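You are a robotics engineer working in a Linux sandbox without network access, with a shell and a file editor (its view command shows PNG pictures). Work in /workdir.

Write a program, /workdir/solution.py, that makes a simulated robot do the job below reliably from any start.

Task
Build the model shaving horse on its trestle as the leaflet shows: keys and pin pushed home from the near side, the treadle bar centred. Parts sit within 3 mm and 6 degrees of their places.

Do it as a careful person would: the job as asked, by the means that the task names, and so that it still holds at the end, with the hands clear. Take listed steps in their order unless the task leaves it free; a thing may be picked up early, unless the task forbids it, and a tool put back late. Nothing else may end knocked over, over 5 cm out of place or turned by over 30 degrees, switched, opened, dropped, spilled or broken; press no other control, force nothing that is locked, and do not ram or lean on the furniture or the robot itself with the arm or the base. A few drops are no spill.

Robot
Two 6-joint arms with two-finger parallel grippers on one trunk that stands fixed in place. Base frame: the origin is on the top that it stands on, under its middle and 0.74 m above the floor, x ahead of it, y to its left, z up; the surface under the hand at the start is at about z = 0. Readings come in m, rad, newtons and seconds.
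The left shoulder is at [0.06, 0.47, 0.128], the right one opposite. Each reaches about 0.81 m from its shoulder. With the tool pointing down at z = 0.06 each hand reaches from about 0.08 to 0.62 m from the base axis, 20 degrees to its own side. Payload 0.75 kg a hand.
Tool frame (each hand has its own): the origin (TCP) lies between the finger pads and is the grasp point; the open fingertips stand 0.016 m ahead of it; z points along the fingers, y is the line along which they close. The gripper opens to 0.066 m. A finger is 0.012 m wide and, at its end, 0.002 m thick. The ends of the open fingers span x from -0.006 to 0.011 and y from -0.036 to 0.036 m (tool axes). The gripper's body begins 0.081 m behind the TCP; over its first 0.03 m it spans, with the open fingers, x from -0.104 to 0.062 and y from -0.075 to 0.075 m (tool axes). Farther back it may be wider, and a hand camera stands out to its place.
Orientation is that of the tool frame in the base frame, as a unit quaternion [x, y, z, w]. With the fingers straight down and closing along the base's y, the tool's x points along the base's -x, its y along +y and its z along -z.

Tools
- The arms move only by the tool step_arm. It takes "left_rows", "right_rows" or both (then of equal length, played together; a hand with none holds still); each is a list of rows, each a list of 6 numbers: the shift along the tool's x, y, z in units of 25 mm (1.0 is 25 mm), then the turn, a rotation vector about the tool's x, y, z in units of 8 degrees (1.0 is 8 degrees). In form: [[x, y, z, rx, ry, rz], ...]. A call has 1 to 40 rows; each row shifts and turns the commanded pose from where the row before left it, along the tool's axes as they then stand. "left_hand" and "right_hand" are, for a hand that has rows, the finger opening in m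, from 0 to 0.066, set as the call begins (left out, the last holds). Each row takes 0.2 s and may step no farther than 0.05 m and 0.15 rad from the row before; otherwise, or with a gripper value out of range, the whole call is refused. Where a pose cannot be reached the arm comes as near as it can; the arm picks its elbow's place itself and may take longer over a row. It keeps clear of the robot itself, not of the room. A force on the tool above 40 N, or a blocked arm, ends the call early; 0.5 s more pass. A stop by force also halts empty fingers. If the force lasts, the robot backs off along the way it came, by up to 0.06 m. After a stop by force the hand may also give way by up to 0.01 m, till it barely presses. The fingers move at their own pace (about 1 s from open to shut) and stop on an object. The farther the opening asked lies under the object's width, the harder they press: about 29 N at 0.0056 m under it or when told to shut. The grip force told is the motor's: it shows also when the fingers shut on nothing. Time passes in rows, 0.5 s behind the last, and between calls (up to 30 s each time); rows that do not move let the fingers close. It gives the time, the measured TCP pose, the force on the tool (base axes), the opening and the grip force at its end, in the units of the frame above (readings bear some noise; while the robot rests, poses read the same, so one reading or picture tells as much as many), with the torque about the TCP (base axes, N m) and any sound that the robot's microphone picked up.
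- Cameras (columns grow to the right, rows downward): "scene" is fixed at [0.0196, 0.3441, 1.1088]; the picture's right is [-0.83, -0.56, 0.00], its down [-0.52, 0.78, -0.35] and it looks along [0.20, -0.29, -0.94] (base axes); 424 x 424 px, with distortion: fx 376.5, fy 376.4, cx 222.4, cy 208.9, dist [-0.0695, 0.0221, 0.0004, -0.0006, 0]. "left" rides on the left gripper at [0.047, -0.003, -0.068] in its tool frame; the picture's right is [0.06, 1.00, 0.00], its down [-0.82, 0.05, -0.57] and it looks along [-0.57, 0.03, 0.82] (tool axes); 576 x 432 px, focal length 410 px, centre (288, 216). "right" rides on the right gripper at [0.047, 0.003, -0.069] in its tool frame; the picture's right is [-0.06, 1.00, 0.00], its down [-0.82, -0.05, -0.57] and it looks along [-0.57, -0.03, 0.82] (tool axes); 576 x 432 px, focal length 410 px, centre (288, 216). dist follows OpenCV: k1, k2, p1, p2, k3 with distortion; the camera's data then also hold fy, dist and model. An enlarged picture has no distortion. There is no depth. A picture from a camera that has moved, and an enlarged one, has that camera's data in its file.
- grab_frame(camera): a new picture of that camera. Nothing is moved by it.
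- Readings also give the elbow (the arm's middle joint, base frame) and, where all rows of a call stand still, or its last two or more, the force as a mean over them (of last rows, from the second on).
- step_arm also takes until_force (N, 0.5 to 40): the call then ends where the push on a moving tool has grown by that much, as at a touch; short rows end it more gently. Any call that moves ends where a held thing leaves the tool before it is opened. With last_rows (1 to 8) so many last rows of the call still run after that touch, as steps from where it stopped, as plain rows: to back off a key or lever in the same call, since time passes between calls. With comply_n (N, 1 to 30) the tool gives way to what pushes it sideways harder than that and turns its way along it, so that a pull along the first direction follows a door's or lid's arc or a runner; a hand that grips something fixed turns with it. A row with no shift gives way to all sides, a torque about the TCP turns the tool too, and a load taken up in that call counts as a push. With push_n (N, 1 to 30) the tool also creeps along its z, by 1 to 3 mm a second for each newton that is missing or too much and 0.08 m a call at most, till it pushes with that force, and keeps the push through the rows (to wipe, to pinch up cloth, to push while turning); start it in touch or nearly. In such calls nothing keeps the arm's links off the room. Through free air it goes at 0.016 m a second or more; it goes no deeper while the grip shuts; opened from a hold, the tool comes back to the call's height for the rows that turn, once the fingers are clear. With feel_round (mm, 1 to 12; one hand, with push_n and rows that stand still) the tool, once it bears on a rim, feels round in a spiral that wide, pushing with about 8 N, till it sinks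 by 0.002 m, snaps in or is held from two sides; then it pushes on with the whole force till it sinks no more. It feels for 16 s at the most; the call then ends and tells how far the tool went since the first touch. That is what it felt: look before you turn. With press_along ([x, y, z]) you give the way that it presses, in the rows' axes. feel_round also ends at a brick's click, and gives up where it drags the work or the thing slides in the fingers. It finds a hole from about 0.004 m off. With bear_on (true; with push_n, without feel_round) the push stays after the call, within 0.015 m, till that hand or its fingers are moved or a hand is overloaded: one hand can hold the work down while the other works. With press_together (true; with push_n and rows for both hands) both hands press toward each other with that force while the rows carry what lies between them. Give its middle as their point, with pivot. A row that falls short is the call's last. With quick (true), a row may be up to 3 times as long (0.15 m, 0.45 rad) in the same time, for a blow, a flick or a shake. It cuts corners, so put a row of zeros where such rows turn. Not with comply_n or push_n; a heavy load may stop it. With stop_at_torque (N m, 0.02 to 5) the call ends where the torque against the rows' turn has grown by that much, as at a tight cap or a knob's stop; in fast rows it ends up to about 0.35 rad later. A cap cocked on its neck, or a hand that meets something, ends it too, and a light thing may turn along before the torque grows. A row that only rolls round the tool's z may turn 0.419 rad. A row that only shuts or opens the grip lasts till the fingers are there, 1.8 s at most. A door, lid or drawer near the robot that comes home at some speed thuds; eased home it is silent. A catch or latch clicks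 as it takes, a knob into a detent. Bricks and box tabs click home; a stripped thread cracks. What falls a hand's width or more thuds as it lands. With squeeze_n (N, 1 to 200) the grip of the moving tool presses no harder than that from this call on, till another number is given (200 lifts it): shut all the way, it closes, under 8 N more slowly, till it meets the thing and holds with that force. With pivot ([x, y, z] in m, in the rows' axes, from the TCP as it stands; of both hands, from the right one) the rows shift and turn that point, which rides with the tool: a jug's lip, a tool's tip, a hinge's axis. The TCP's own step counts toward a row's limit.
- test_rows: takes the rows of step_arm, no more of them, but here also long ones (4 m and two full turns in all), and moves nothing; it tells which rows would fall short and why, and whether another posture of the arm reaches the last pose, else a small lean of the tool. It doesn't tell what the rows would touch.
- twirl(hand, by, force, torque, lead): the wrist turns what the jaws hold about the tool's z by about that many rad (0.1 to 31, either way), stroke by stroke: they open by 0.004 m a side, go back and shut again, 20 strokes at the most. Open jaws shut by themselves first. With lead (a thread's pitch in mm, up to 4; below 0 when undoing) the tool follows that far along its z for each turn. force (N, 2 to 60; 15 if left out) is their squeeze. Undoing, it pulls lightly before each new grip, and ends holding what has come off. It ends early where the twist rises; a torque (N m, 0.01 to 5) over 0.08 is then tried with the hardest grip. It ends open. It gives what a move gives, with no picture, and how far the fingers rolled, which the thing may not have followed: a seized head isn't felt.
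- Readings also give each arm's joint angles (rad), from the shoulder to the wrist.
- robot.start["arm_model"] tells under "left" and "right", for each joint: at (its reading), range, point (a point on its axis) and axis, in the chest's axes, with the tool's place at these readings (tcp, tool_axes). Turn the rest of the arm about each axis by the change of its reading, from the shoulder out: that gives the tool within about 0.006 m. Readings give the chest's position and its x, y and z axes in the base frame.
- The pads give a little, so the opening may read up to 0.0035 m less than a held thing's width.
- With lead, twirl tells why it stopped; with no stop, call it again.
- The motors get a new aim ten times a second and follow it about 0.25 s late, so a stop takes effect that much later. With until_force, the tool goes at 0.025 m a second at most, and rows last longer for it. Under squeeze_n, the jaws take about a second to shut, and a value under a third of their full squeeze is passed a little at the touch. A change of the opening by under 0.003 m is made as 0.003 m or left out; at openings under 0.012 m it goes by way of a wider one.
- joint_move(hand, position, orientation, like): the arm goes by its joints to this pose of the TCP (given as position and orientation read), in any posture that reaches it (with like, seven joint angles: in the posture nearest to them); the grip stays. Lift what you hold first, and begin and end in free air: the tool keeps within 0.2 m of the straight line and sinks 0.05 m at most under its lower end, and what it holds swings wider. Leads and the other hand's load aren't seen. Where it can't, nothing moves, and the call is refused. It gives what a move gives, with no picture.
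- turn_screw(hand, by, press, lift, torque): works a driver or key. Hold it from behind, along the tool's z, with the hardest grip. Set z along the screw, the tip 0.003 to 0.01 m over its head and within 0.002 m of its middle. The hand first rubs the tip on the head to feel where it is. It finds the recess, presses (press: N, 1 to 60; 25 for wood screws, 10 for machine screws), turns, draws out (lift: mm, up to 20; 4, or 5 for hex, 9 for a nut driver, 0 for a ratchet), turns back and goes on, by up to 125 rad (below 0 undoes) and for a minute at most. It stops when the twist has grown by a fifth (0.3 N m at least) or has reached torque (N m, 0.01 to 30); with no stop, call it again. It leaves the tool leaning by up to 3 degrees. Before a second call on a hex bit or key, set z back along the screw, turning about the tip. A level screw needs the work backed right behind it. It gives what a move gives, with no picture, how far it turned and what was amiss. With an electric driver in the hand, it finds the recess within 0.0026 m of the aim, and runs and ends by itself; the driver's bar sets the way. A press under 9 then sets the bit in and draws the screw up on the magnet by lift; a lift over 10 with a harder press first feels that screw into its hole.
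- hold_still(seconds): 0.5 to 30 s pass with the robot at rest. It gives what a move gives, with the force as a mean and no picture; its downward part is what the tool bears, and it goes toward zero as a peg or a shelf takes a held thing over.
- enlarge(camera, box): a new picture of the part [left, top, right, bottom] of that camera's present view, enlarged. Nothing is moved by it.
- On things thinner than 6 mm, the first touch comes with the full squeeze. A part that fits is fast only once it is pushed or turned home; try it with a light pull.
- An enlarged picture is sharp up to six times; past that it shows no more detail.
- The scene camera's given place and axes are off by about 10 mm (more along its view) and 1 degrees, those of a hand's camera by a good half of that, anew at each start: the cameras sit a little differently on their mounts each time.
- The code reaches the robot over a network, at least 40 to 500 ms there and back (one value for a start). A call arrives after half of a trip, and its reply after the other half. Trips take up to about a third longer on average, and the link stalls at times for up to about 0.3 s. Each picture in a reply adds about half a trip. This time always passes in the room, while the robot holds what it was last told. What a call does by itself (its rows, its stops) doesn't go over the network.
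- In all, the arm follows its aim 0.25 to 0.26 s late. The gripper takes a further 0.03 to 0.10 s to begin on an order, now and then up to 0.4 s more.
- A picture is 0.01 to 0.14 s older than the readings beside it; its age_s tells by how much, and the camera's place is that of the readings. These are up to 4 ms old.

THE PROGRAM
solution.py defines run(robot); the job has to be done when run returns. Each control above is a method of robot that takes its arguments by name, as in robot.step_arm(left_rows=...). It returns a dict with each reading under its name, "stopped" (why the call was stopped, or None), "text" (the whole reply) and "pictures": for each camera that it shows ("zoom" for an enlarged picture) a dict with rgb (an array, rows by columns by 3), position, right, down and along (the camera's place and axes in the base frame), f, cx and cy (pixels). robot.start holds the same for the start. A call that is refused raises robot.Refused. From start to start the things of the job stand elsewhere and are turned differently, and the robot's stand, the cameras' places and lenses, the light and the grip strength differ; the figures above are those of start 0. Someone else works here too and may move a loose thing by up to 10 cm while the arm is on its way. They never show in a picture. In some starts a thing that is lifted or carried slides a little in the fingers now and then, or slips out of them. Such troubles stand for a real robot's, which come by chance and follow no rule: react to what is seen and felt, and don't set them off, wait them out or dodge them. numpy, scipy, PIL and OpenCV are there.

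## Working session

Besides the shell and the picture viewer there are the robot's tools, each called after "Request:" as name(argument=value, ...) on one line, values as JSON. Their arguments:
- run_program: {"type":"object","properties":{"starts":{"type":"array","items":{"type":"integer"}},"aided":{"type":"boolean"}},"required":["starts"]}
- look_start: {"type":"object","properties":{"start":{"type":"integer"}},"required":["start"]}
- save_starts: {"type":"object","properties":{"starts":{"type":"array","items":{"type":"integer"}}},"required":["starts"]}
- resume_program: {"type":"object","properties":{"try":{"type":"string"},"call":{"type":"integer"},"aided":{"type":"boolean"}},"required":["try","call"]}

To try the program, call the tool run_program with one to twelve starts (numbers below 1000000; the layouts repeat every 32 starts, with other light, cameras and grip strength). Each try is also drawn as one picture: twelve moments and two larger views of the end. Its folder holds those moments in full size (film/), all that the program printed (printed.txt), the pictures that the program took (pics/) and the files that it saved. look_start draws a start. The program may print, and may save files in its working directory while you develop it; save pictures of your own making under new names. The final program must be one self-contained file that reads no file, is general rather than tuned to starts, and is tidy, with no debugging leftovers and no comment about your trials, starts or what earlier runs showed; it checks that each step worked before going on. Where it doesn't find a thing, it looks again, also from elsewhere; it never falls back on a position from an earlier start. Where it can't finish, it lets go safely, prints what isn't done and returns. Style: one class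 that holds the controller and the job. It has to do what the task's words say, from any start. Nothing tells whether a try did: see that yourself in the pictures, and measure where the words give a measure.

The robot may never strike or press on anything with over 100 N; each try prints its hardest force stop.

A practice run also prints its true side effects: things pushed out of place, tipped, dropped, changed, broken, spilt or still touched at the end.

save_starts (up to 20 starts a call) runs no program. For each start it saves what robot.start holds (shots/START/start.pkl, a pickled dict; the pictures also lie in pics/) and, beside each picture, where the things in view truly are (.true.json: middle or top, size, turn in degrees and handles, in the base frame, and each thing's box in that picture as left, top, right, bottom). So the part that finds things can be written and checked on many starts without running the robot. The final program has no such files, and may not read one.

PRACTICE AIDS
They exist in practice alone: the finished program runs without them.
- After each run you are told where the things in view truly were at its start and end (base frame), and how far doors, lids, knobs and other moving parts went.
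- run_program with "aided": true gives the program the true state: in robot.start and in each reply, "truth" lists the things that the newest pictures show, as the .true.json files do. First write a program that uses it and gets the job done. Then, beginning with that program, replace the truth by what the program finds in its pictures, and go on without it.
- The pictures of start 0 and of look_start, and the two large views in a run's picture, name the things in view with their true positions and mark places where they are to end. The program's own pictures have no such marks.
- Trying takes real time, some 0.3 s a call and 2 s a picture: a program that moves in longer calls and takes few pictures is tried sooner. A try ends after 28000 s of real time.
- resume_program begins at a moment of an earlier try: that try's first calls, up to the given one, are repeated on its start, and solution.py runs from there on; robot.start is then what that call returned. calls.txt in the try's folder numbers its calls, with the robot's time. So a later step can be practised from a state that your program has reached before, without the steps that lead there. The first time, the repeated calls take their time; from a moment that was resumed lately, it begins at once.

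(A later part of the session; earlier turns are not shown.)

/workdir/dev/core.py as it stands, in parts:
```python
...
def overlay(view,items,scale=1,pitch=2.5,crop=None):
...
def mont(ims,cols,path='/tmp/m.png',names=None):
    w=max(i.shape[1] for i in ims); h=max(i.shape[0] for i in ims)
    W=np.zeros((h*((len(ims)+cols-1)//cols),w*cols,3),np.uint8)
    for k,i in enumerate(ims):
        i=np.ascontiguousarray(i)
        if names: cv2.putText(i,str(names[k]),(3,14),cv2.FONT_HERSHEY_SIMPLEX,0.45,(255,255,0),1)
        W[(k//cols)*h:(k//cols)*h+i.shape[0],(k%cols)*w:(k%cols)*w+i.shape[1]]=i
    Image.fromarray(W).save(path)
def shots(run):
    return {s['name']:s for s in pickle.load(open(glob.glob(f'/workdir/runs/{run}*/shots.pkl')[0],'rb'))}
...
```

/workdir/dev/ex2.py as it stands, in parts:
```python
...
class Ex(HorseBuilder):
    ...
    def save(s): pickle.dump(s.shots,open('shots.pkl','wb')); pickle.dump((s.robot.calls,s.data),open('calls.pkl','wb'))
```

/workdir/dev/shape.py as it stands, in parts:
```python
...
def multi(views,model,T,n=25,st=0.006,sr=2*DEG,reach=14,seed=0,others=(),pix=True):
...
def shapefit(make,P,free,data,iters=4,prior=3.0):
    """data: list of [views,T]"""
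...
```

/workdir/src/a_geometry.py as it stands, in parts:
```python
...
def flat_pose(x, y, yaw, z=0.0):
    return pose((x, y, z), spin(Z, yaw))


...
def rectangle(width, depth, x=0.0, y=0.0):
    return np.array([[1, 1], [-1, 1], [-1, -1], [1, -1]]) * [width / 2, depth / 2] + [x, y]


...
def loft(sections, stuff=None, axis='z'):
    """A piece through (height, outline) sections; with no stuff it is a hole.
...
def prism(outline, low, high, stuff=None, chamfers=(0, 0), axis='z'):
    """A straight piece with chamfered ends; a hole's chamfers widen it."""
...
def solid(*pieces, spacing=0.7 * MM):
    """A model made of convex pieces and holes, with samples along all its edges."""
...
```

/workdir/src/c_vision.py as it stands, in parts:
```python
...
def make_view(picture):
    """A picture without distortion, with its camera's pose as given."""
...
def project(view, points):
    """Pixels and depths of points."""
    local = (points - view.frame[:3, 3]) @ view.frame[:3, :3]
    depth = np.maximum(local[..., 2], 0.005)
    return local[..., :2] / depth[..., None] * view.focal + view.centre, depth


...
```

```bash
cd /workdir && cat dev/core.py dev/shape.py dev/ex2.py dev/mock.py; cat solution.py
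```

```text
import glob,pickle,json,sys,time
_src=''.join(open(f).read() for f in sorted(glob.glob('/workdir/src/*.py')))
exec(compile(_src,'solution_all','exec'))
open('/tmp/solution_all','w').write(_src)
np.set_printoptions(precision=4,suppress=True,linewidth=200)
from PIL import Image
def overlay(view,items,scale=1,pitch=2.5,crop=None):
    im=cv2.resize(view.rgb,None,fx=scale,fy=scale,interpolation=cv2.INTER_CUBIC) if scale!=1 else view.rgb.copy()
    for i,(m,f) in enumerate(items):
        e=visible_edges(view,m,f,[x for j,x in enumerate(items) if j!=i],pitch=pitch)
        for p,w in zip(e.pixels,e.weight):
            q=np.round((p+0.5)*scale-0.5).astype(int)
            im[q[1],q[0]]=(0,255,255) if w==1 else (255,0,255)
            if scale>1: im[q[1]:q[1]+2,q[0]:q[0]+2]=im[q[1],q[0]]
    return im
def mont(ims,cols,path='/tmp/m.png',names=None):
    w=max(i.shape[1] for i in ims); h=max(i.shape[0] for i in ims)
    W=np.zeros((h*((len(ims)+cols-1)//cols),w*cols,3),np.uint8)
    for k,i in enumerate(ims):
        i=np.ascontiguousarray(i)
        if names: cv2.putText(i,str(names[k]),(3,14),cv2.FONT_HERSHEY_SIMPLEX,0.45,(255,255,0),1)
        W[(k//cols)*h:(k//cols)*h+i.shape[0],(k%cols)*w:(k%cols)*w+i.shape[1]]=i
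    Image.fromarray(W).save(path)
def shots(run):
    return {s['name']:s for s in pickle.load(open(glob.glob(f'/workdir/runs/{run}*/shots.pkl')[0],'rb'))}
def plot(series,w=300,h=240,title='',line=False):
    """series: list of (x,y,colour)"""
    im=np.full((h,w,3),255,np.uint8)
    xs=np.concatenate([np.ravel(s[0]) for s in series]); ys=np.concatenate([np.ravel(s[1]) for s in series])
    x0,x1,y0,y1=xs.min(),xs.max()+1e-9,ys.min(),ys.max()+1e-9
    f=lambda x,y:(int(40+(x-x0)/(x1-x0)*(w-50)),int(h-20-(y-y0)/(y1-y0)*(h-40)))
    if y0<0<y1: cv2.line(im,f(x0,0),f(x1,0),(200,200,200))
    if x0<0<x1: cv2.line(im,f(0,y0),f(0,y1),(200,200,200))
    for x,y,c in series:
        P=[f(a,b) for a,b in zip(x,y)]
        for p in P: cv2.circle(im,p,2,c,-1)
        if line:
            for p,q in zip(P,P[1:]): cv2.line(im,p,q,c)
    for t,p in ((f'{y1:.3g}',(0,24)),(f'{y0:.3g}',(0,h-20)),(f'{x0:.3g}',(35,h-5)),(f'{x1:.3g}',(w-45,h-5)),(title,(60,12))): cv2.putText(im,t,p,0,0.38,(0,0,0))
    return im
from core import *
def rod(a,b,d,stuff,corners=12):
    a=np.array(a,float);b=np.array(b,float)
    return loft([(a[2],circle(d,a[0],a[1],corners)),(b[2],circle(d,b[0],b[1],corners))],stuff)
def multi(views,model,T,n=25,st=0.006,sr=2*DEG,reach=14,seed=0,others=(),pix=True):
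    rng=np.random.default_rng(seed); best=None
    eye=views[0].frame[:3,3]
    B=np.c_[freedom(st,sr,lever=T[:3,3]-eye),freedom(0,sr)[:,3:]]
    for i in range(n):
        T0=nudged(T,B@rng.normal(size=9)*[1,1,1,.5,.5,.5]*(0.8 if i else 0))
        r=fit(views[:1],[(model,T0,B)],others,reach)
        sc=r.hits[0]*r.shares[0]
        if best is None or sc>best[0]: best=(sc,r.frames[0])
    r=fit(views,[(model,best[1],B)],others,6)
    return r.frames[0],r.shares[0]
def shapefit(make,P,free,data,iters=4,prior=3.0):
    """data: list of [views,T]"""
    P=dict(P); P0=dict(P)
    for it in range(iters):
        m=make(P)
        E=np.concatenate([piece_edges(p) for p in m.pieces])
        cnt=np.maximum(1,np.linalg.norm(E[:,1]-E[:,0],axis=1)//m.spacing).astype(int)
        sh=np.concatenate([(np.arange(n)+.5)/n for n in cnt])[:,None]
        D=[]
        for k in free:
            Q=dict(P);Q[k]+=0.01
            E2=np.repeat(np.concatenate([piece_edges(p) for p in make(Q).pieces]),cnt,0)
            D.append((E2[:,0]+sh*(E2[:,1]-E2[:,0])-m.points)/0.01)
        D=np.array(D)
        key={p.tobytes():i for i,p in enumerate(m.points)}
        n=len(free); N=n+6*len(data); H=np.zeros((N,N)); g=np.zeros(N)
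        H[:n,:n]+=np.eye(n)/prior**2; g[:n]+=np.array([P0[k]-P[k] for k in free])/prior**2
        for j,d in enumerate(data):
            sl=np.r_[np.arange(n),n+6*j+np.arange(6)]
            H[sl[n:],sl[n:]]+=np.r_[[1/0.01**2]*3,[1/0.03**2]*3]
            for v in d[0]:
                e=visible_edges(v,m,d[1],pitch=2.5)
                if not len(e.local): continue
                spread=max(0.9,3*0.7**it)
                off,stg=edge_peaks(v,e,int(2*spread)+2)
                _,rows=edge_rows(v,d[1],e)
                idx=[key[p.tobytes()] for p in e.local]
                Js=np.einsum('knj,nj->nk',D[:,idx]@d[1][:3,:3].T,rows[:,:3])
                J=np.c_[Js,rows]
                L=stg*np.exp(-.5*(off/spread)**2); L*=e.weight[:,None]/(L.sum(1,keepdims=True)+.25)
                H[np.ix_(sl,sl)]+=J.T@(J*L.sum(1)[:,None]); g[sl]+=J.T@np.sum(L*off,1)
        x=np.linalg.solve(H,g)*1.3
        for k,dx in zip(free,x): P[k]+=dx
        for j,d in enumerate(data): d[1]=nudged(d[1],x[n+6*j:n+6*j+6])
    sd=np.sqrt(np.diag(np.linalg.inv(H)))
    print('  '.join(f'{k}={P[k]:.2f}({s:.2f})' for k,s in zip(free,sd)))
    return P
def pnp(view,obj,px):
    K=np.array([[view.focal,0,view.centre[0]],[0,view.focal,view.centre[1]],[0,0,1]])
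    ok,r,t=cv2.solvePnP(np.array(obj,float)*MM,np.array(px,float),K,None,flags=cv2.SOLVEPNP_SQPNP)
    return view.frame@pose(t.ravel(),turn(r.ravel()))
from core import *
class Spy:
    """logs every call"""
    def __init__(s,robot):
        s._r=robot; s.start=robot.start; s.Refused=robot.Refused; s.log=open('log.txt','w'); s.calls=[]; s.truth=robot.start.get('truth')
    def p(s,*a): print(*a,file=s.log); s.log.flush()
    def __getattr__(s,n):
        def f(**k):
            r=getattr(s._r,n)(**k)
            s.calls.append((n,k,{a:b for a,b in r.items() if a not in('pictures','truth')}))
            if r.get('truth'): s.truth=r['truth']
            if r.get('stopped'): s.p('STOP',len(s.calls),r['stopped'])
            if 'out of reach' in r.get('text','') or 'leant' in r.get('text',''): s.p('SHORT',len(s.calls),[l for l in r['text'].split('\n') if 'reach' in l or 'leant' in l])
            return r
        return f
class Ex(HorseBuilder):
    def __init__(s,robot):
        super().__init__(Spy(robot)); s.p=s.robot.p; s.shots=[]; s.data=[]
        s.walls=np.array([0.72,0.61])
        tr=list(robot.start['truth'])
        if not any('lever' in t['name'] for t in tr):
            b=[t for t in tr if 'block' in t['name']][0]; c=place(flat_pose(*b['centre'][:2],b['yaw']*DEG),[0.06,0,0.105])
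            tr.append(dict(name='lever',centre=list(c),size=[.026,.014,.195],yaw=b['yaw'],tilt=0,foot_top_z=[0.008,0.203]))
        for t in tr:
            sz=np.array(t['size'])*1000
            if 'trestle' in t['name']: m=TRESTLE
            elif t['tilt']>45: m=solid(prism(rectangle(sz[2],sz[1]),0,24,'x'),spacing=0.01)
            else: m=solid(prism(rectangle(sz[0],sz[1]),0,t['foot_top_z'][1]*1000,'x'),spacing=0.01)
            s.things.append(Record(name=t['name'],model=m,frame=flat_pose(*t['centre'][:2],t['yaw']*DEG),state='loose',truth=t))
    def shot(s,arm,name,point=None,radius=None):
        if point is None: r=s.robot.grab_frame(camera=arm.name)
        else:
            cam=s.tool(arm)@arm.mount; l=place(inverse(cam),point); c=l[:2]/l[2]*410.3+[288,216]; hh=max(36,radius/l[2]*410.3); hh=min(hh,215)
            c=np.clip(c,[hh*4/3,hh],[576-hh*4/3,432-hh])
            r=s.robot.enlarge(camera=arm.name,box=[int(c[0]-hh*4/3),int(c[1]-hh),int(c[0]+hh*4/3),int(c[1]+hh)])
        s.shots.append(dict(name=name,cam=arm.name,pic=list(r['pictures'].values())[0],truth=r.get('truth'),q=[a.joints for a in s.arms],gap=[a.gap for a in s.arms]))
    def look(s,arm,point,heading,dip,dist,spread=8):
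        Q,G=s.viewpoints(arm,point,heading+np.array([0,-1,1,-2,2])*spread*DEG,dip+np.array([0,5,10,20,30])*DEG,dist*np.array([1,1.25,0.8,1.5]),np.array([0,-40,40,-90,90,180])*DEG)
        if not len(Q): s.p('no view',arm.name,point,heading/DEG); return False
        c=abs(G[:,0]-heading)*2+abs(G[:,1]-dip)+abs(G[:,2]/dist-1)*0.5+abs(G[:,3])*0.05
        for k in np.argsort(c)[:3]:
            if s.travel(arm,Q[k],step=0.08): s.p('view',arm.name,G[k]); return True
        s.p('no path'); return False
    def save(s): pickle.dump(s.shots,open('shots.pkl','wb')); pickle.dump((s.robot.calls,s.data),open('calls.pkl','wb'))
from core import *
class Mock:
    class Refused(Exception): pass
    def __init__(s,n):
        s.start=pickle.load(open(f'/workdir/shots/{n}/start.pkl','rb'))
        th={}
        for c in ('scene','left','right'):
            for t in json.load(open(f'/workdir/shots/{n}/pics/000_{c}.true.json'))['things']: th[t['name']+str(t['centre'])]=t
        s.start['truth']=list(th.values()); s.st={k:v for k,v in s.start.items() if k!='pictures'}
        s.T={h:pose(s.st[h+'_position'],Rotation.from_quat(s.st[h+'_orientation']).as_matrix()) for h in HANDS}; s.n=0; s.rows=0
    def step_arm(s,**k):
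        s.n+=1
        for h in HANDS:
            rows=k.get(h+'_rows',[]); assert len(rows)<=40; s.rows+=len(rows)
            for r in rows:
                r=np.array(r); assert np.linalg.norm(r[:3])*.025<=0.05 and np.linalg.norm(r[3:])*8*DEG<=0.15
                s.T[h]=s.T[h]@pose(r[:3]*.025,turn(r[3:]*8*DEG))
            s.st[h+'_position']=list(s.T[h][:3,3]); s.st[h+'_orientation']=list(Rotation.from_matrix(s.T[h][:3,:3]).as_quat())
            if h+'_hand' in k: s.st[h+'_finger_gap']=k[h+'_hand']
        return dict(s.st,stopped=None,text='')
    def hold_still(s,seconds): return dict(s.st,stopped=None,text='')
    def grab_frame(s,camera): return dict(pictures={camera:s.start['pictures'][camera]})
    def enlarge(s,camera,box): return dict(pictures={'zoom':s.start['pictures'][camera]})
import sys; sys.path.insert(0,'/workdir/dev')
from ex2 import *
def run(robot):
    e=Ex(robot); L,R=e.arms
    try:
        park=[joints_for(a.chain,pose([0.33,-a.side*0.36,0.33],hand_axes(a.side*20*DEG))) for a in e.arms]
        for a,q in zip(e.arms,park): e.p(e.travel(a,q))
        get=lambda n:[t for t in e.things if n in t.name]
        lf=get('leaflet')[0]
        if e.look(R,place(lf.frame,[0,0,0.125]),yaw_of(lf.frame)+np.pi/2,35*DEG,0.4):
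            e.shot(R,'leaf')
            for i in range(4):
                for j in range(3):
                    r=e.robot.enlarge(camera='right',box=[80+i*100,70+j*80,80+i*100+120,70+j*80+90])
                    e.shots.append(dict(name=f'leaf{i}{j}',pic=r['pictures']['zoom']))
        for n,t in [('pin',get('pivot')[0]),('bar',get('bar')[0]),('rest',get('pin rest')[0])]+[(f'key{i}',k) for i,k in enumerate(get('key')[:2])]:
            c=np.array(t.truth['centre'])
            for j,(hd,dip) in enumerate(((0,15),(90,15),(180,15),(270,15),(40,80))):
                if n in('bar',) and j not in (4,): continue
                if e.look(R,c,yaw_of(t.frame)+hd*DEG,dip*DEG,0.2): e.shot(R,f'{n}_{j}',c,0.09 if n in('rest','bar') else 0.05)
        e.travel(R,park[1])
        for n,t in [('riser0',get('riser')[0]),('riser1',get('riser')[1]),('bridge',get('bridge')[0]),('lever',get('lever')[0]),('block',get('block')[0])]:
            c=np.array(t.truth['centre'])
            for j,(hd,dip) in enumerate(((90,5),(270,5),(0,15),(180,15))):
                if n=='lever':
                    if j>1: continue
                    for z in (0.035,0.135,0.18):
                        c[2]=z
                        if e.look(L,c,yaw_of(t.frame)+hd*DEG,0*DEG,0.2): e.shot(L,f'{n}_{j}_{z}',c,0.045)
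                elif e.look(L,c,yaw_of(t.frame)+hd*DEG,dip*DEG,0.2): e.shot(L,f'{n}_{j}',c,0.06)
        T=get('trestle')[0].frame
        for j,(x,z,dip) in enumerate(((-0.035,0.03,20),(-0.035,0.106,80),(-0.125,0.106,80))):
            c=place(T,[x,0,z])
            if e.look(L,c,yaw_of(T)+np.pi/2,dip*DEG,0.2): e.shot(L,f'tres_{j}',c,0.06)
        # friction data
        rng=np.random.default_rng(1)
        for a in (L,R):
            for k in range(14):
                while True:
                    F=pose([rng.uniform(.15,.5),-a.side*rng.uniform(-0.05,0.4),rng.uniform(.15,.35)],hand_axes(rng.uniform(-2,2),rng.uniform(-.4,.9)))
                    q=joints_for(a.chain,F)
                    if joint_room(q)>0.1 and e.room(a,q,e.obstacles(),e.tool_balls(a))>0.04: break
                if not e.travel(a,q,step=0.1 if k%2 else 0.14): continue
                e.data.append(('far',a.name,q,a.way.copy(),a.joints,joints_for(a.drawn,a.command),len(e.robot.calls)))
                w=rng.choice([-1,1],6)
                for rep,(sg,back) in enumerate(((1,0.02),(1,0.02),(-1,0.02),(-1,0.02),(-1,0.01))):
                    b=q-sg*w*back
                    e.follow(a,[b,b]+list(line_of(b,q,0.0051))+[q])
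                    e.data.append(('rep',a.name,q,a.way.copy(),a.joints,joints_for(a.drawn,a.command),len(e.robot.calls)))
                e.take_readings(e.robot.hold_still(seconds=3),False)
                e.data.append(('hold',a.name,q,a.way.copy(),a.joints,joints_for(a.drawn,a.command),len(e.robot.calls)))
            e.travel(a,park[a is R])
    finally: e.save()
```

```bash
cd /workdir/dev && cat > /tmp/a.py <<'E'
import sys; sys.path.insert(0,'/workdir/dev')
from core import *
for r in ('013_start3','013_start9'):
    S=shots(r); print(r,list(S))
S=shots('013_start3')
names=[n for n in S if n.startswith('leaf')]
if names: mont([cv2.resize(np.asarray(S[n]['pic']['rgb']),(400,300)) for n in names],4,names=names)
E
timeout 100 python3 /tmp/a.py; ls /workdir/runs/00[4-8]*/ | head -60
```

```text
013_start3 ['leaf', 'leaf00', 'leaf01', 'leaf02', 'leaf10', 'leaf11', 'leaf12', 'leaf20', 'leaf21', 'leaf22', 'leaf30', 'leaf31', 'leaf32', 'pin_0', 'pin_1', 'pin_2', 'pin_3', 'pin_4', 'bar_4', 'rest_0', 'rest_1', 'rest_2', 'rest_3', 'rest_4', 'key0_0', 'key0_1', 'key0_2', 'key0_3', 'key0_4', 'key1_1', 'key1_2', 'key1_3', 'key1_4', 'riser0_1', 'riser0_2', 'riser0_3', 'riser1_0', 'riser1_3', 'bridge_0', 'bridge_1', 'bridge_2', 'bridge_3', 'lever_0_0.035', 'lever_0_0.135', 'lever_0_0.18', 'lever_1_0.035', 'block_0', 'block_1', 'block_2', 'block_3', 'tres_0', 'tres_1', 'tres_2']
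013_start9 ['leaf', 'leaf00', 'leaf01', 'leaf02', 'leaf10', 'leaf11', 'leaf12', 'leaf20', 'leaf21', 'leaf22', 'leaf30', 'leaf31', 'leaf32', 'pin_0', 'pin_1', 'pin_2', 'pin_3', 'pin_4', 'bar_4', 'rest_0', 'rest_1', 'rest_2', 'rest_3', 'rest_4', 'key0_0', 'key0_1', 'key0_2', 'key0_3', 'key0_4', 'key1_0', 'key1_1', 'key1_2', 'key1_3', 'key1_4', 'riser0_0', 'riser0_3', 'riser1_0', 'riser1_1', 'riser1_3', 'bridge_0', 'bridge_1', 'bridge_2', 'bridge_3', 'lever_0_0.035', 'lever_0_0.135', 'lever_0_0.18', 'lever_1_0.035', 'lever_1_0.135', 'lever_1_0.18', 'block_0', 'block_2', 'block_3', 'tres_0', 'tres_1', 'tres_2']
/workdir/runs/004_start9/:
calls.txt
film
film.png
pics
printed.txt
solution.py

/workdir/runs/005_start9/:
calls.txt
film
film.png
pics
printed.txt
solution.py

/workdir/runs/006_start9/:
calls.txt
film
film.png
log.txt
my_bridge0.png
my_bridge0z.png
my_bridge1.png
my_bridge1z.png
my_head0.png
my_head0z.png
my_key0.png
my_key0z.png
my_key1.png
my_key1z.png
my_lever0.png
my_lever0z.png
my_lever1.png
my_lever1z.png
my_pad.png
my_padz.png
my_rest0.png
my_rest0z.png
my_rest1.png
my_rest1z.png
my_riser0.png
my_riser0z.png
my_riser1.png
my_riser1z.png
my_seat0.png
my_seat0z.png
my_seat1.png
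my_seat1z.png
my_tres0.png
my_tres0z.png
pics
printed.txt
shots.pkl
solution.py

/workdir/runs/007_start9/:
calls.txt
film
film.png
```

View /workdir/start0/pics/000_scene.png

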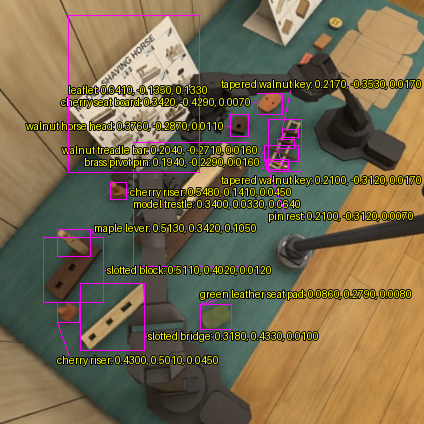

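View /tmp/m.png

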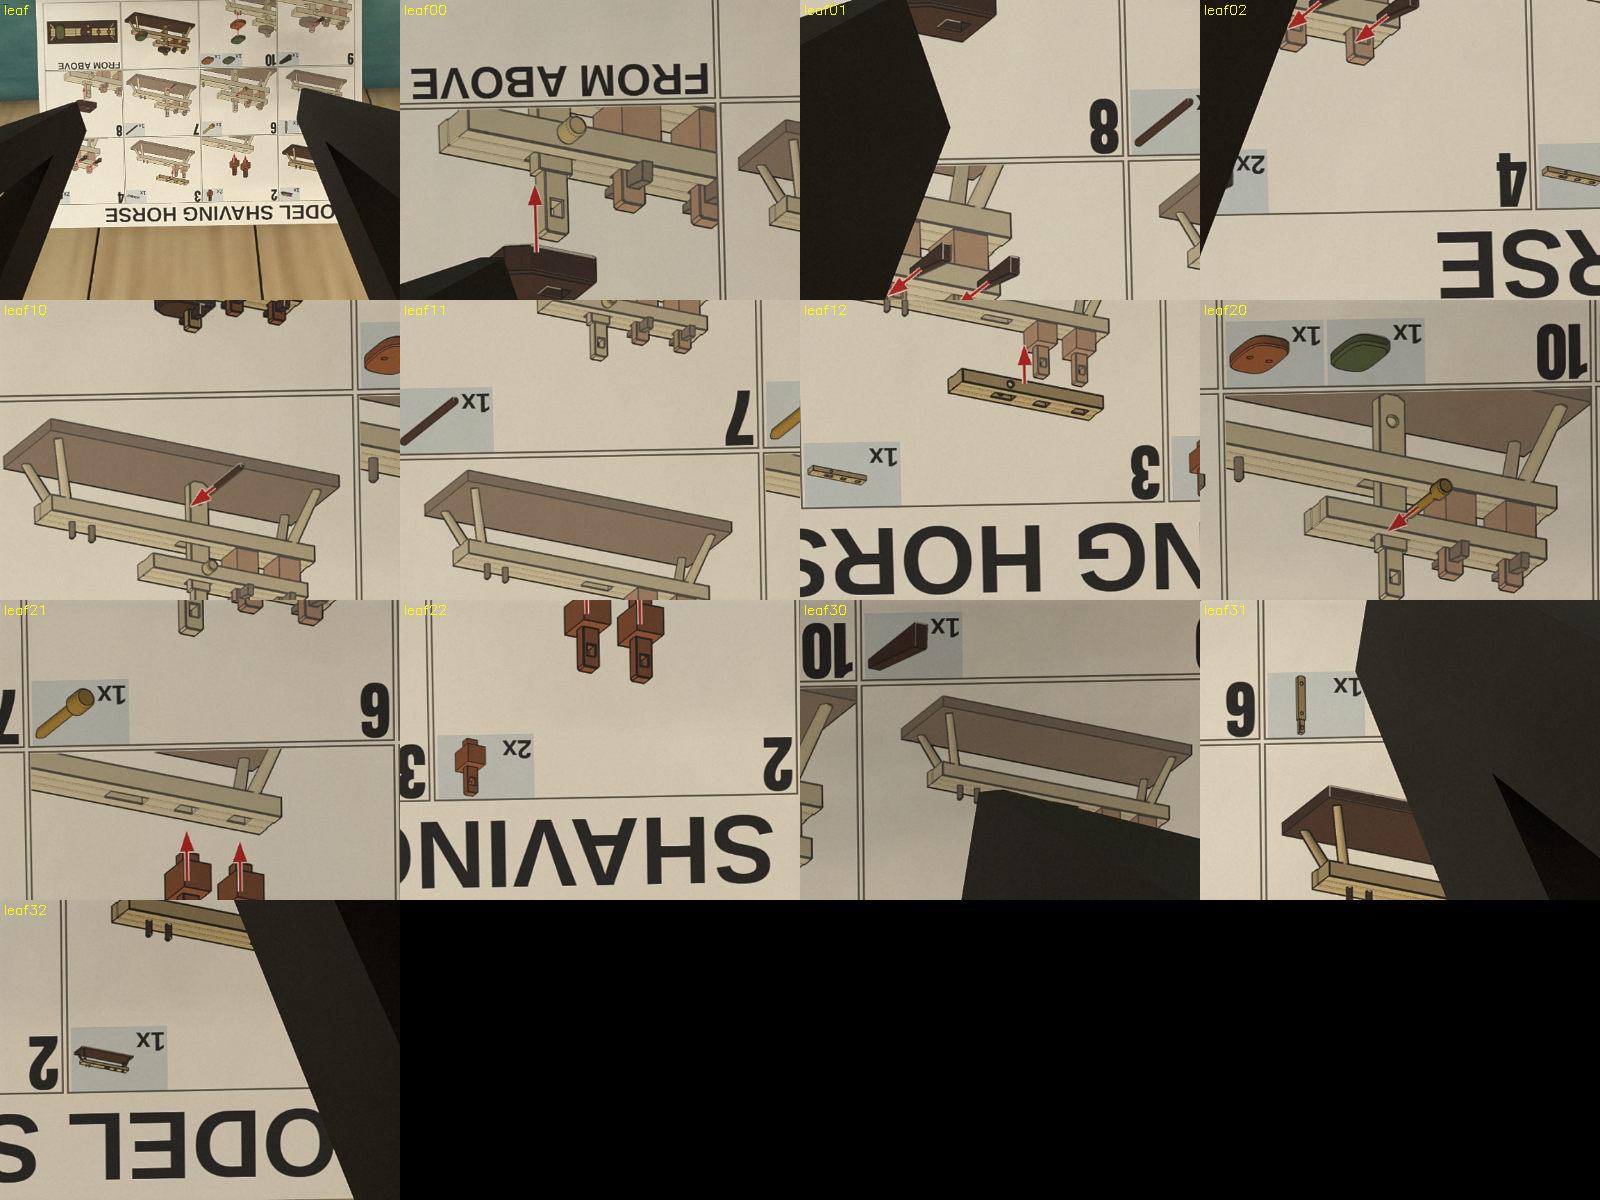

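```bash
cd /workdir/dev && cat > /tmp/a.py <<'E'
import sys; sys.path.insert(0,'/workdir/dev')
from core import *
S=shots('013_start9')
names=[n for n in S if n.startswith('leaf')]
ims=[cv2.resize(np.asarray(S[n]['pic']['rgb']),(400,300)) for n in names]
S3=shots('013_start3')
a=np.asarray(S3['leaf']['pic']['rgb'])[0:110,50:500][::-1,::-1]
mont(ims,4,names=names)
Image.fromarray(cv2.resize(a,None,fx=3.5,fy=3.5,interpolation=cv2.INTER_CUBIC)).save('/tmp/m2.png')
E
timeout 100 python3 /tmp/a.py
```

```text
(no output)
```

View /tmp/m2.png

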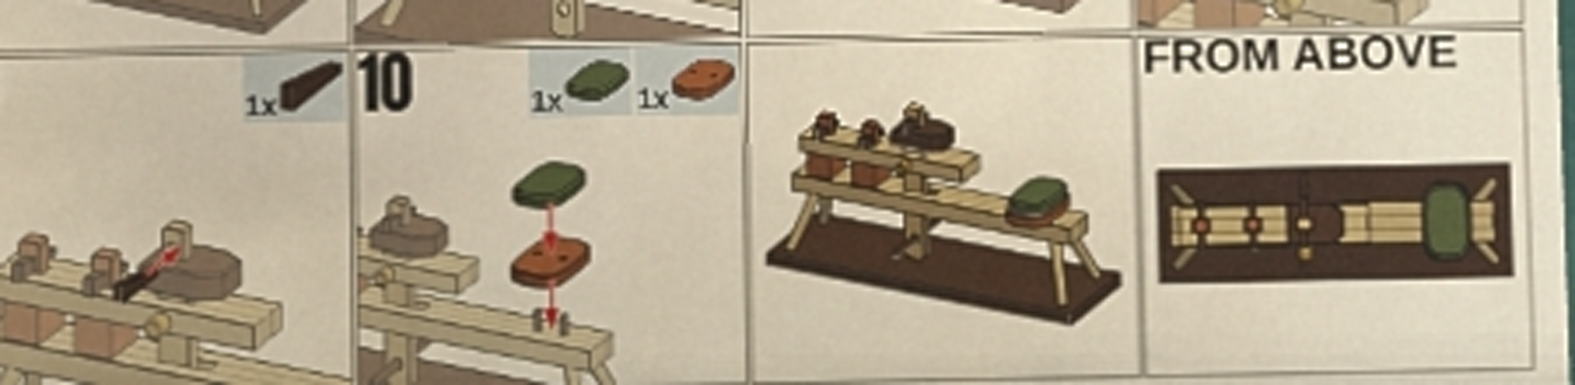

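```bash
cd /workdir/dev && cat > /tmp/a.py <<'E'
import sys; sys.path.insert(0,'/workdir/dev')
from core import *
S=shots('013_start9')
names=[n for n in S if n.split('_')[0] in('pin','bar','rest','key0')]
ims=[cv2.resize(np.asarray(S[n]['pic']['rgb']),(400,300)) for n in names]
mont(ims,4,names=names)
for t in S['rest_4']['truth']+S['key0_4']['truth']: print(t['name'],t['centre'],t['size'],t['yaw'],t['tilt'],t['foot_top_z'])
print(S['rest_4']['truth'][0])
E
timeout 100 python3 /tmp/a.py
```

```text
model trestle [0.327, 0.025, 0.064] [0.41, 0.13, 0.128] -81.0 0 [0.0, 0.128]
cherry riser [0.629, 0.429, 0.045] [0.03, 0.042, 0.09] -128.0 0 [0.0, 0.09]
cherry riser [0.539, 0.449, 0.045] [0.03, 0.042, 0.09] -151.0 0 [0.0, 0.09]
slotted bridge [0.312, 0.423, 0.01] [0.22, 0.044, 0.02] -94.0 0 [0.0, 0.02]
maple lever [0.454, 0.3, 0.105] [0.026, 0.014, 0.195] -81.0 0 [0.008, 0.203]
walnut horse head [0.513, 0.114, 0.011] [0.066, 0.048, 0.022] 147.0 0 [0.0, 0.022]
brass pivot pin [0.358, -0.251, 0.016] [0.014, 0.014, 0.073] -92.0 90 [0.009, 0.023]
walnut treadle bar [0.359, -0.294, 0.016] [0.009, 0.009, 0.12] -92.0 90 [0.012, 0.021]
tapered walnut key [0.216, -0.321, 0.005] [0.008, 0.056, 0.015] -149.0 5 [-0.005, 0.015]
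tapered walnut key [0.389, -0.426, 0.005] [0.008, 0.056, 0.015] -164.0 5 [-0.005, 0.015]
tapered walnut key [0.243, -0.397, 0.005] [0.008, 0.056, 0.015] 56.0 5 [-0.005, 0.015]
cherry seat board [0.477, -0.322, 0.007] [0.058, 0.092, 0.014] 168.0 0 [0.0, 0.014]
green leather seat pad [0.153, 0.305, 0.008] [0.054, 0.084, 0.015] 5.0 0 [0.0, 0.015]
pin rest [0.358, -0.336, 0.007] [0.2, 0.04, 0.015] -92.0 0 [0.0, 0.015]
leaflet [0.641, -0.179, 0.133] [0.42, 0.193, 0.265] -87.0 0 [0.0, 0.265]
slotted block [0.445, 0.359, 0.012] [0.18, 0.07, 0.024] -81.0 0 [0.0, 0.024]
model trestle [0.327, 0.025, 0.064] [0.41, 0.13, 0.128] -81.0 0 [0.0, 0.128]
cherry riser [0.629, 0.429, 0.045] [0.03, 0.042, 0.09] -128.0 0 [0.0, 0.09]
cherry riser [0.539, 0.449, 0.045] [0.03, 0.042, 0.09] -151.0 0 [0.0, 0.09]
slotted bridge [0.312, 0.423, 0.01] [0.22, 0.044, 0.02] -94.0 0 [0.0, 0.02]
maple lever [0.454, 0.3, 0.105] [0.026, 0.014, 0.195] -81.0 0 [0.008, 0.203]
walnut horse head [0.513, 0.114, 0.011] [0.066, 0.048, 0.022] 147.0 0 [0.0, 0.022]
brass pivot pin [0.358, -0.251, 0.016] [0.014, 0.014, 0.073] -92.0 90 [0.009, 0.023]
walnut treadle bar [0.359, -0.294, 0.016] [0.009, 0.009, 0.12] -92.0 90 [0.012, 0.021]
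tapered walnut key [0.216, -0.321, 0.005] [0.008, 0.056, 0.015] -149.0 5 [-0.005, 0.015]
tapered walnut key [0.389, -0.426, 0.005] [0.008, 0.056, 0.015] -164.0 5 [-0.005, 0.015]
tapered walnut key [0.243, -0.397, 0.005] [0.008, 0.056, 0.015] 56.0 5 [-0.005, 0.015]
cherry seat board [0.477, -0.322, 0.007] [0.058, 0.092, 0.014] 168.0 0 [0.0, 0.014]
green leather seat pad [0.153, 0.305, 0.008] [0.054, 0.084, 0.015] 5.0 0 [0.0, 0.015]
pin rest [0.358, -0.336, 0.007] [0.2, 0.04, 0.015] -92.0 0 [0.0, 0.015]Traceback (most recent call last):
  File "/tmp/a.py", line 7, in <module>
    for t in S['rest_4']['truth']+S['key0_4']['truth']: print(t['name'],t['centre'],t['size'],t['yaw'],t['tilt'],t['foot_top_z'])
                                                                                    ~^^^^^^^^
KeyError: 'size'
```

View /tmp/m.png

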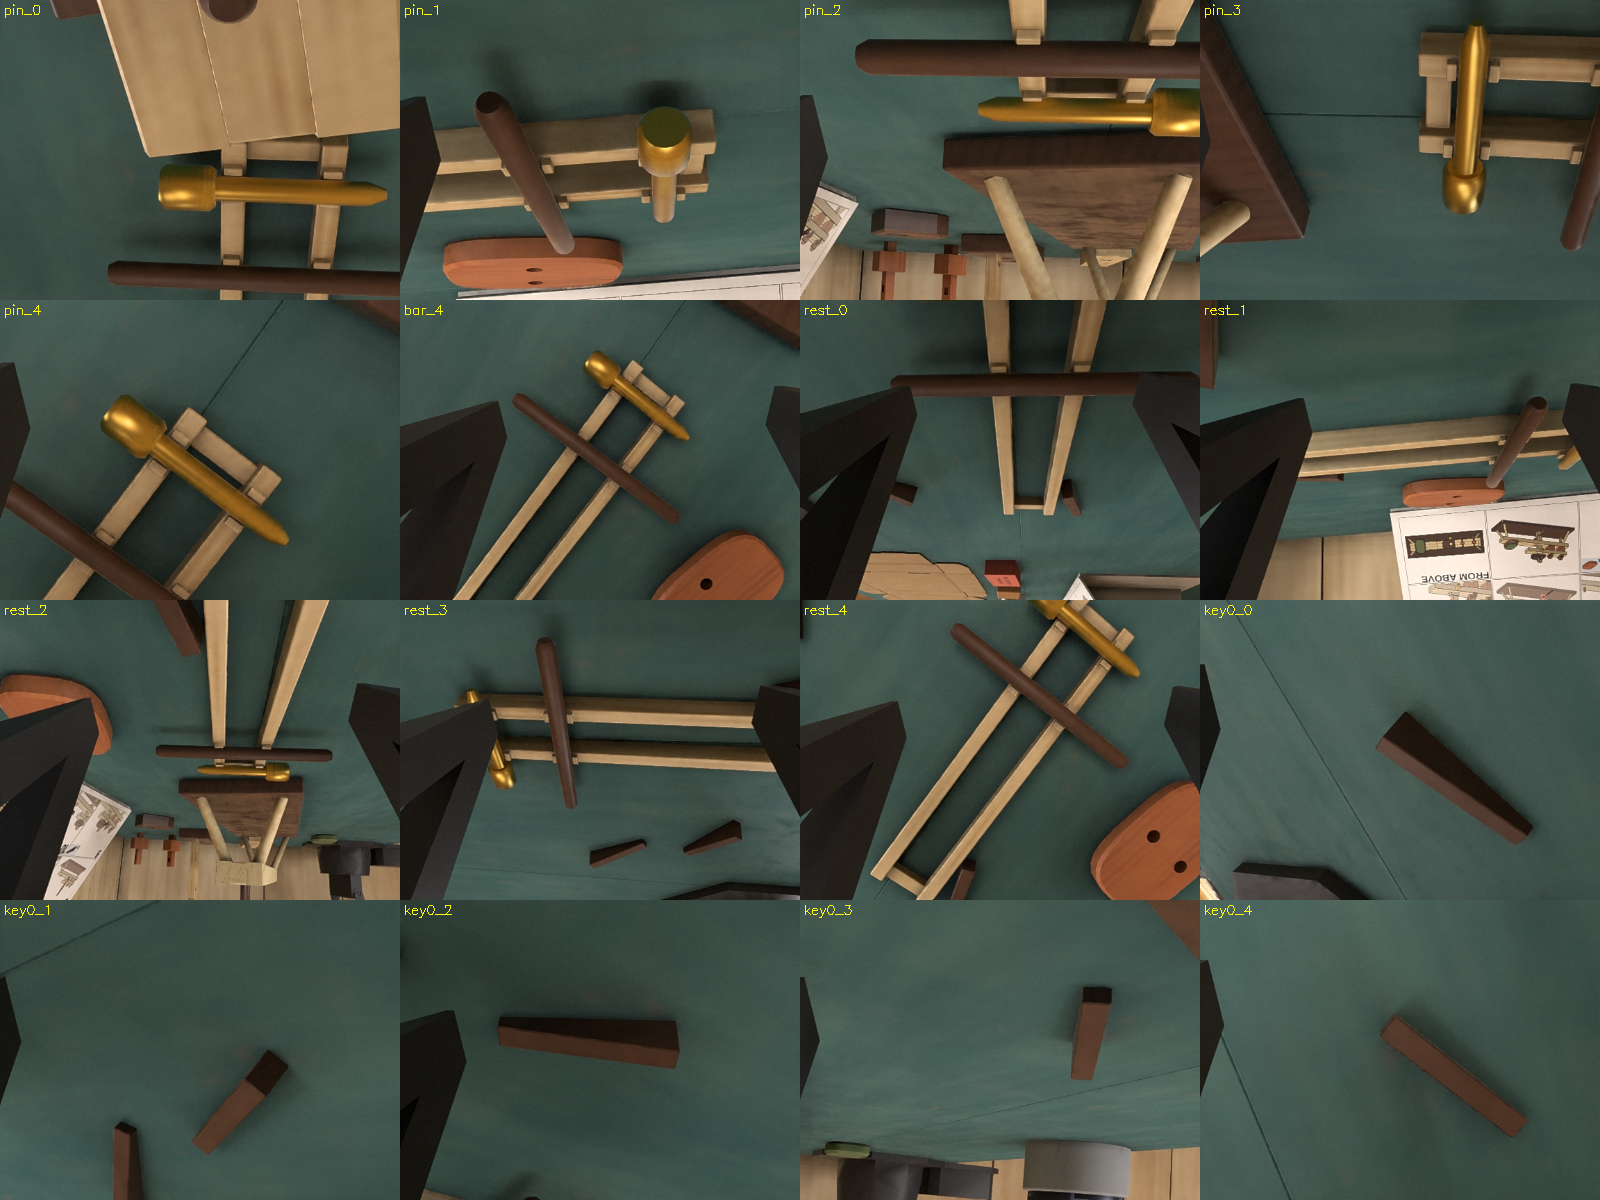

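```bash
cd /workdir/dev && cat > /tmp/a.py <<'E'
import sys; sys.path.insert(0,'/workdir/dev')
from core import *
ims=[];names=[]
for r in('013_start9','013_start3'):
    S=shots(r)
    for n in S:
        if n.split('_')[0] in('riser0','riser1','lever'):
            ims.append(cv2.resize(np.asarray(S[n]['pic']['rgb'])[::-1,::-1],(400,300),interpolation=cv2.INTER_AREA)); names.append(r[-1]+n)
mont(ims,4,names=names)
E
timeout 100 python3 /tmp/a.py
```

```text
(no output)
```

View /tmp/m.png

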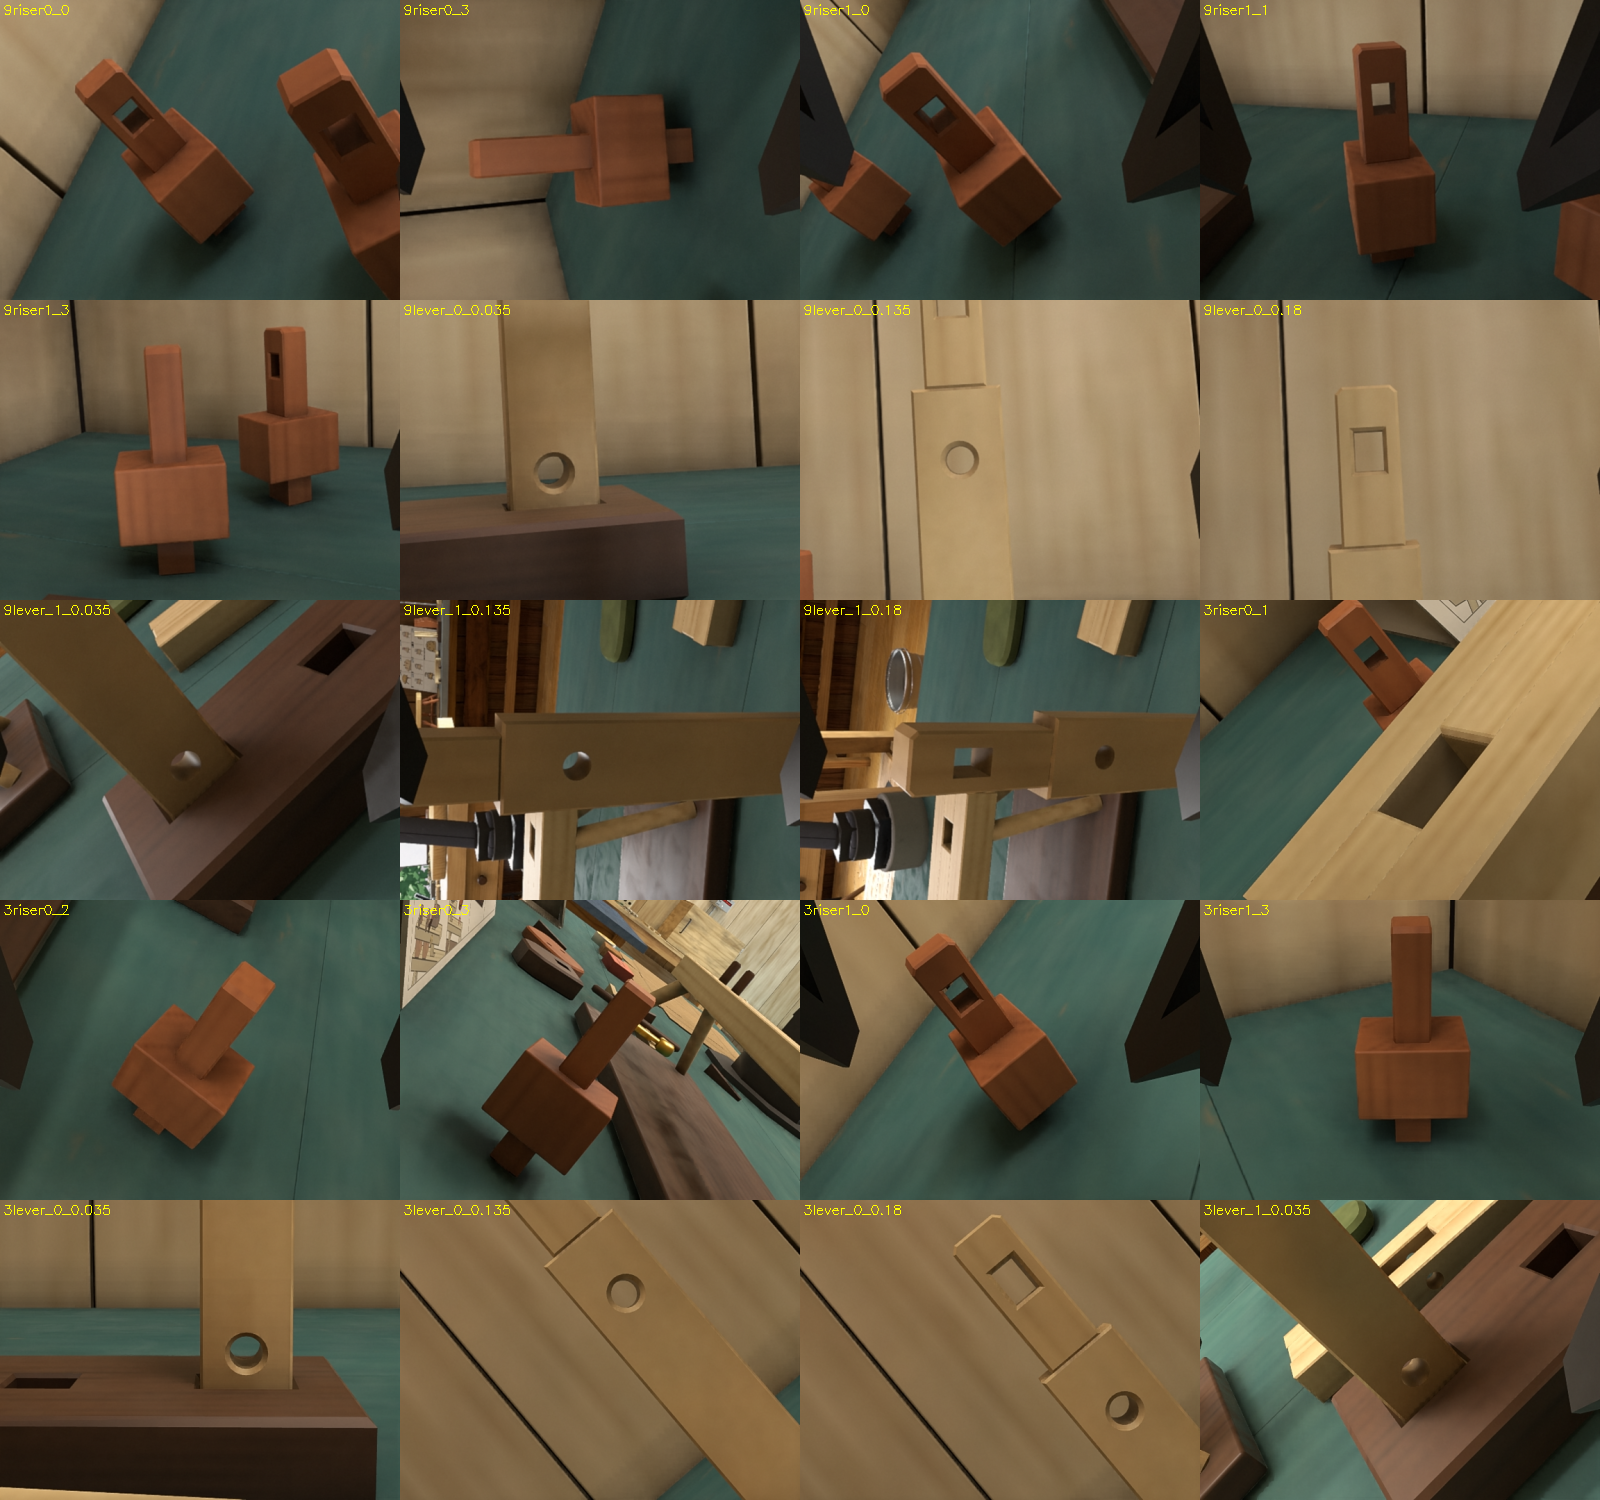

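```bash
cd /workdir/dev && cat > /tmp/fit1.py <<'E'
import sys; sys.path.insert(0,'/workdir/dev')
from shape import *
def keyhole(P,z,hw=7):
    return loft([(-hw,rectangle(P['kw']+2*P['kc'],P['k0']+2*P['kcz'],0,z)),(-hw+P['kd'],rectangle(P['kw'],P['k0'],0,z)),(hw,rectangle(P['kw'],P['k1'],0,z+P['kdz']))],None,'y')
def tenon(P,z0,z1):
    w,d,c=P['tw'],P['td'],P['tc']
    return loft([(z0,rectangle(w,d)),(z1-P['tcz'],rectangle(w,d)),(z1,rectangle(w-2*c,d-2*P['tcy']))],'x')
def riser(P):
    return solid(prism(rectangle(P['lw'],P['ld']),0,P['z1'],'x'),prism(rectangle(30,42),P['z1'],P['z2'],'x'),tenon(P,P['z2'],90),keyhole(P,P['kz'],P['td']/2),spacing=0.4*MM)
P=dict(lw=18,ld=14,z1=15,z2=45,tw=18,td=14,tc=2,tcz=2,tcy=0.3,kw=8.5,k0=12,k1=10,kc=1,kcz=1,kd=1,kz=71,kdz=0)
data=[];ims=[]
for r in('013_start9','013_start3'):
    S=shots(r)
    for n in S:
        if n[:5]=='riser' and (r[-1]+n) not in('3riser0_1',):
            s=S[n]; v=make_view(s['pic'])
            ts=[t for t in s['truth'] if 'riser' in t['name']]
            t=min(ts,key=lambda t:np.linalg.norm(project(v,np.array(t['centre']))[0]-v.size/2))
            T,sh=multi([v],riser(P),flat_pose(*t['centre'][:2],t['yaw']*DEG),n=25,reach=30)
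            print(r,n,round(sh,2),v.size,v.focal)
            if sh>0.4: data.append([[v],T])
P=shapefit(riser,P,list(P),data,iters=8,prior=1.5)
pickle.dump((P,data),open('/tmp/riser.pkl','wb'))
mont([cv2.resize(overlay(d[0][0],[(riser(P),d[1])])[::-1,::-1],(533,400)) for d in data],3)
E
timeout 500 python3 /tmp/fit1.py
```

```text
013_start9 riser0_0 0.72 [576 432] 898.6
013_start9 riser0_3 0.77 [576 432] 716.1
013_start9 riser1_0 0.78 [576 432] 575.0
013_start9 riser1_1 0.74 [576 432] 569.4
013_start9 riser1_3 0.77 [576 432] 895.2
013_start3 riser0_2 0.78 [576 432] 740.8
013_start3 riser0_3 0.85 [576 432] 895.2
013_start3 riser1_0 0.79 [576 432] 564.5
013_start3 riser1_3 0.81 [576 432] 731.6
lw=17.69(0.12)  ld=14.28(0.05)  z1=15.87(0.04)  z2=45.53(0.03)  tw=17.94(0.03)  td=14.06(0.02)  tc=1.85(0.05)  tcz=2.09(0.04)  tcy=-0.02(0.04)  kw=8.68(0.06)  k0=11.91(0.28)  k1=11.93(0.10)  kc=0.96(0.05)  kcz=0.85(0.15)  kd=1.52(0.29)  kz=71.29(0.05)  kdz=-0.03(0.07)
```

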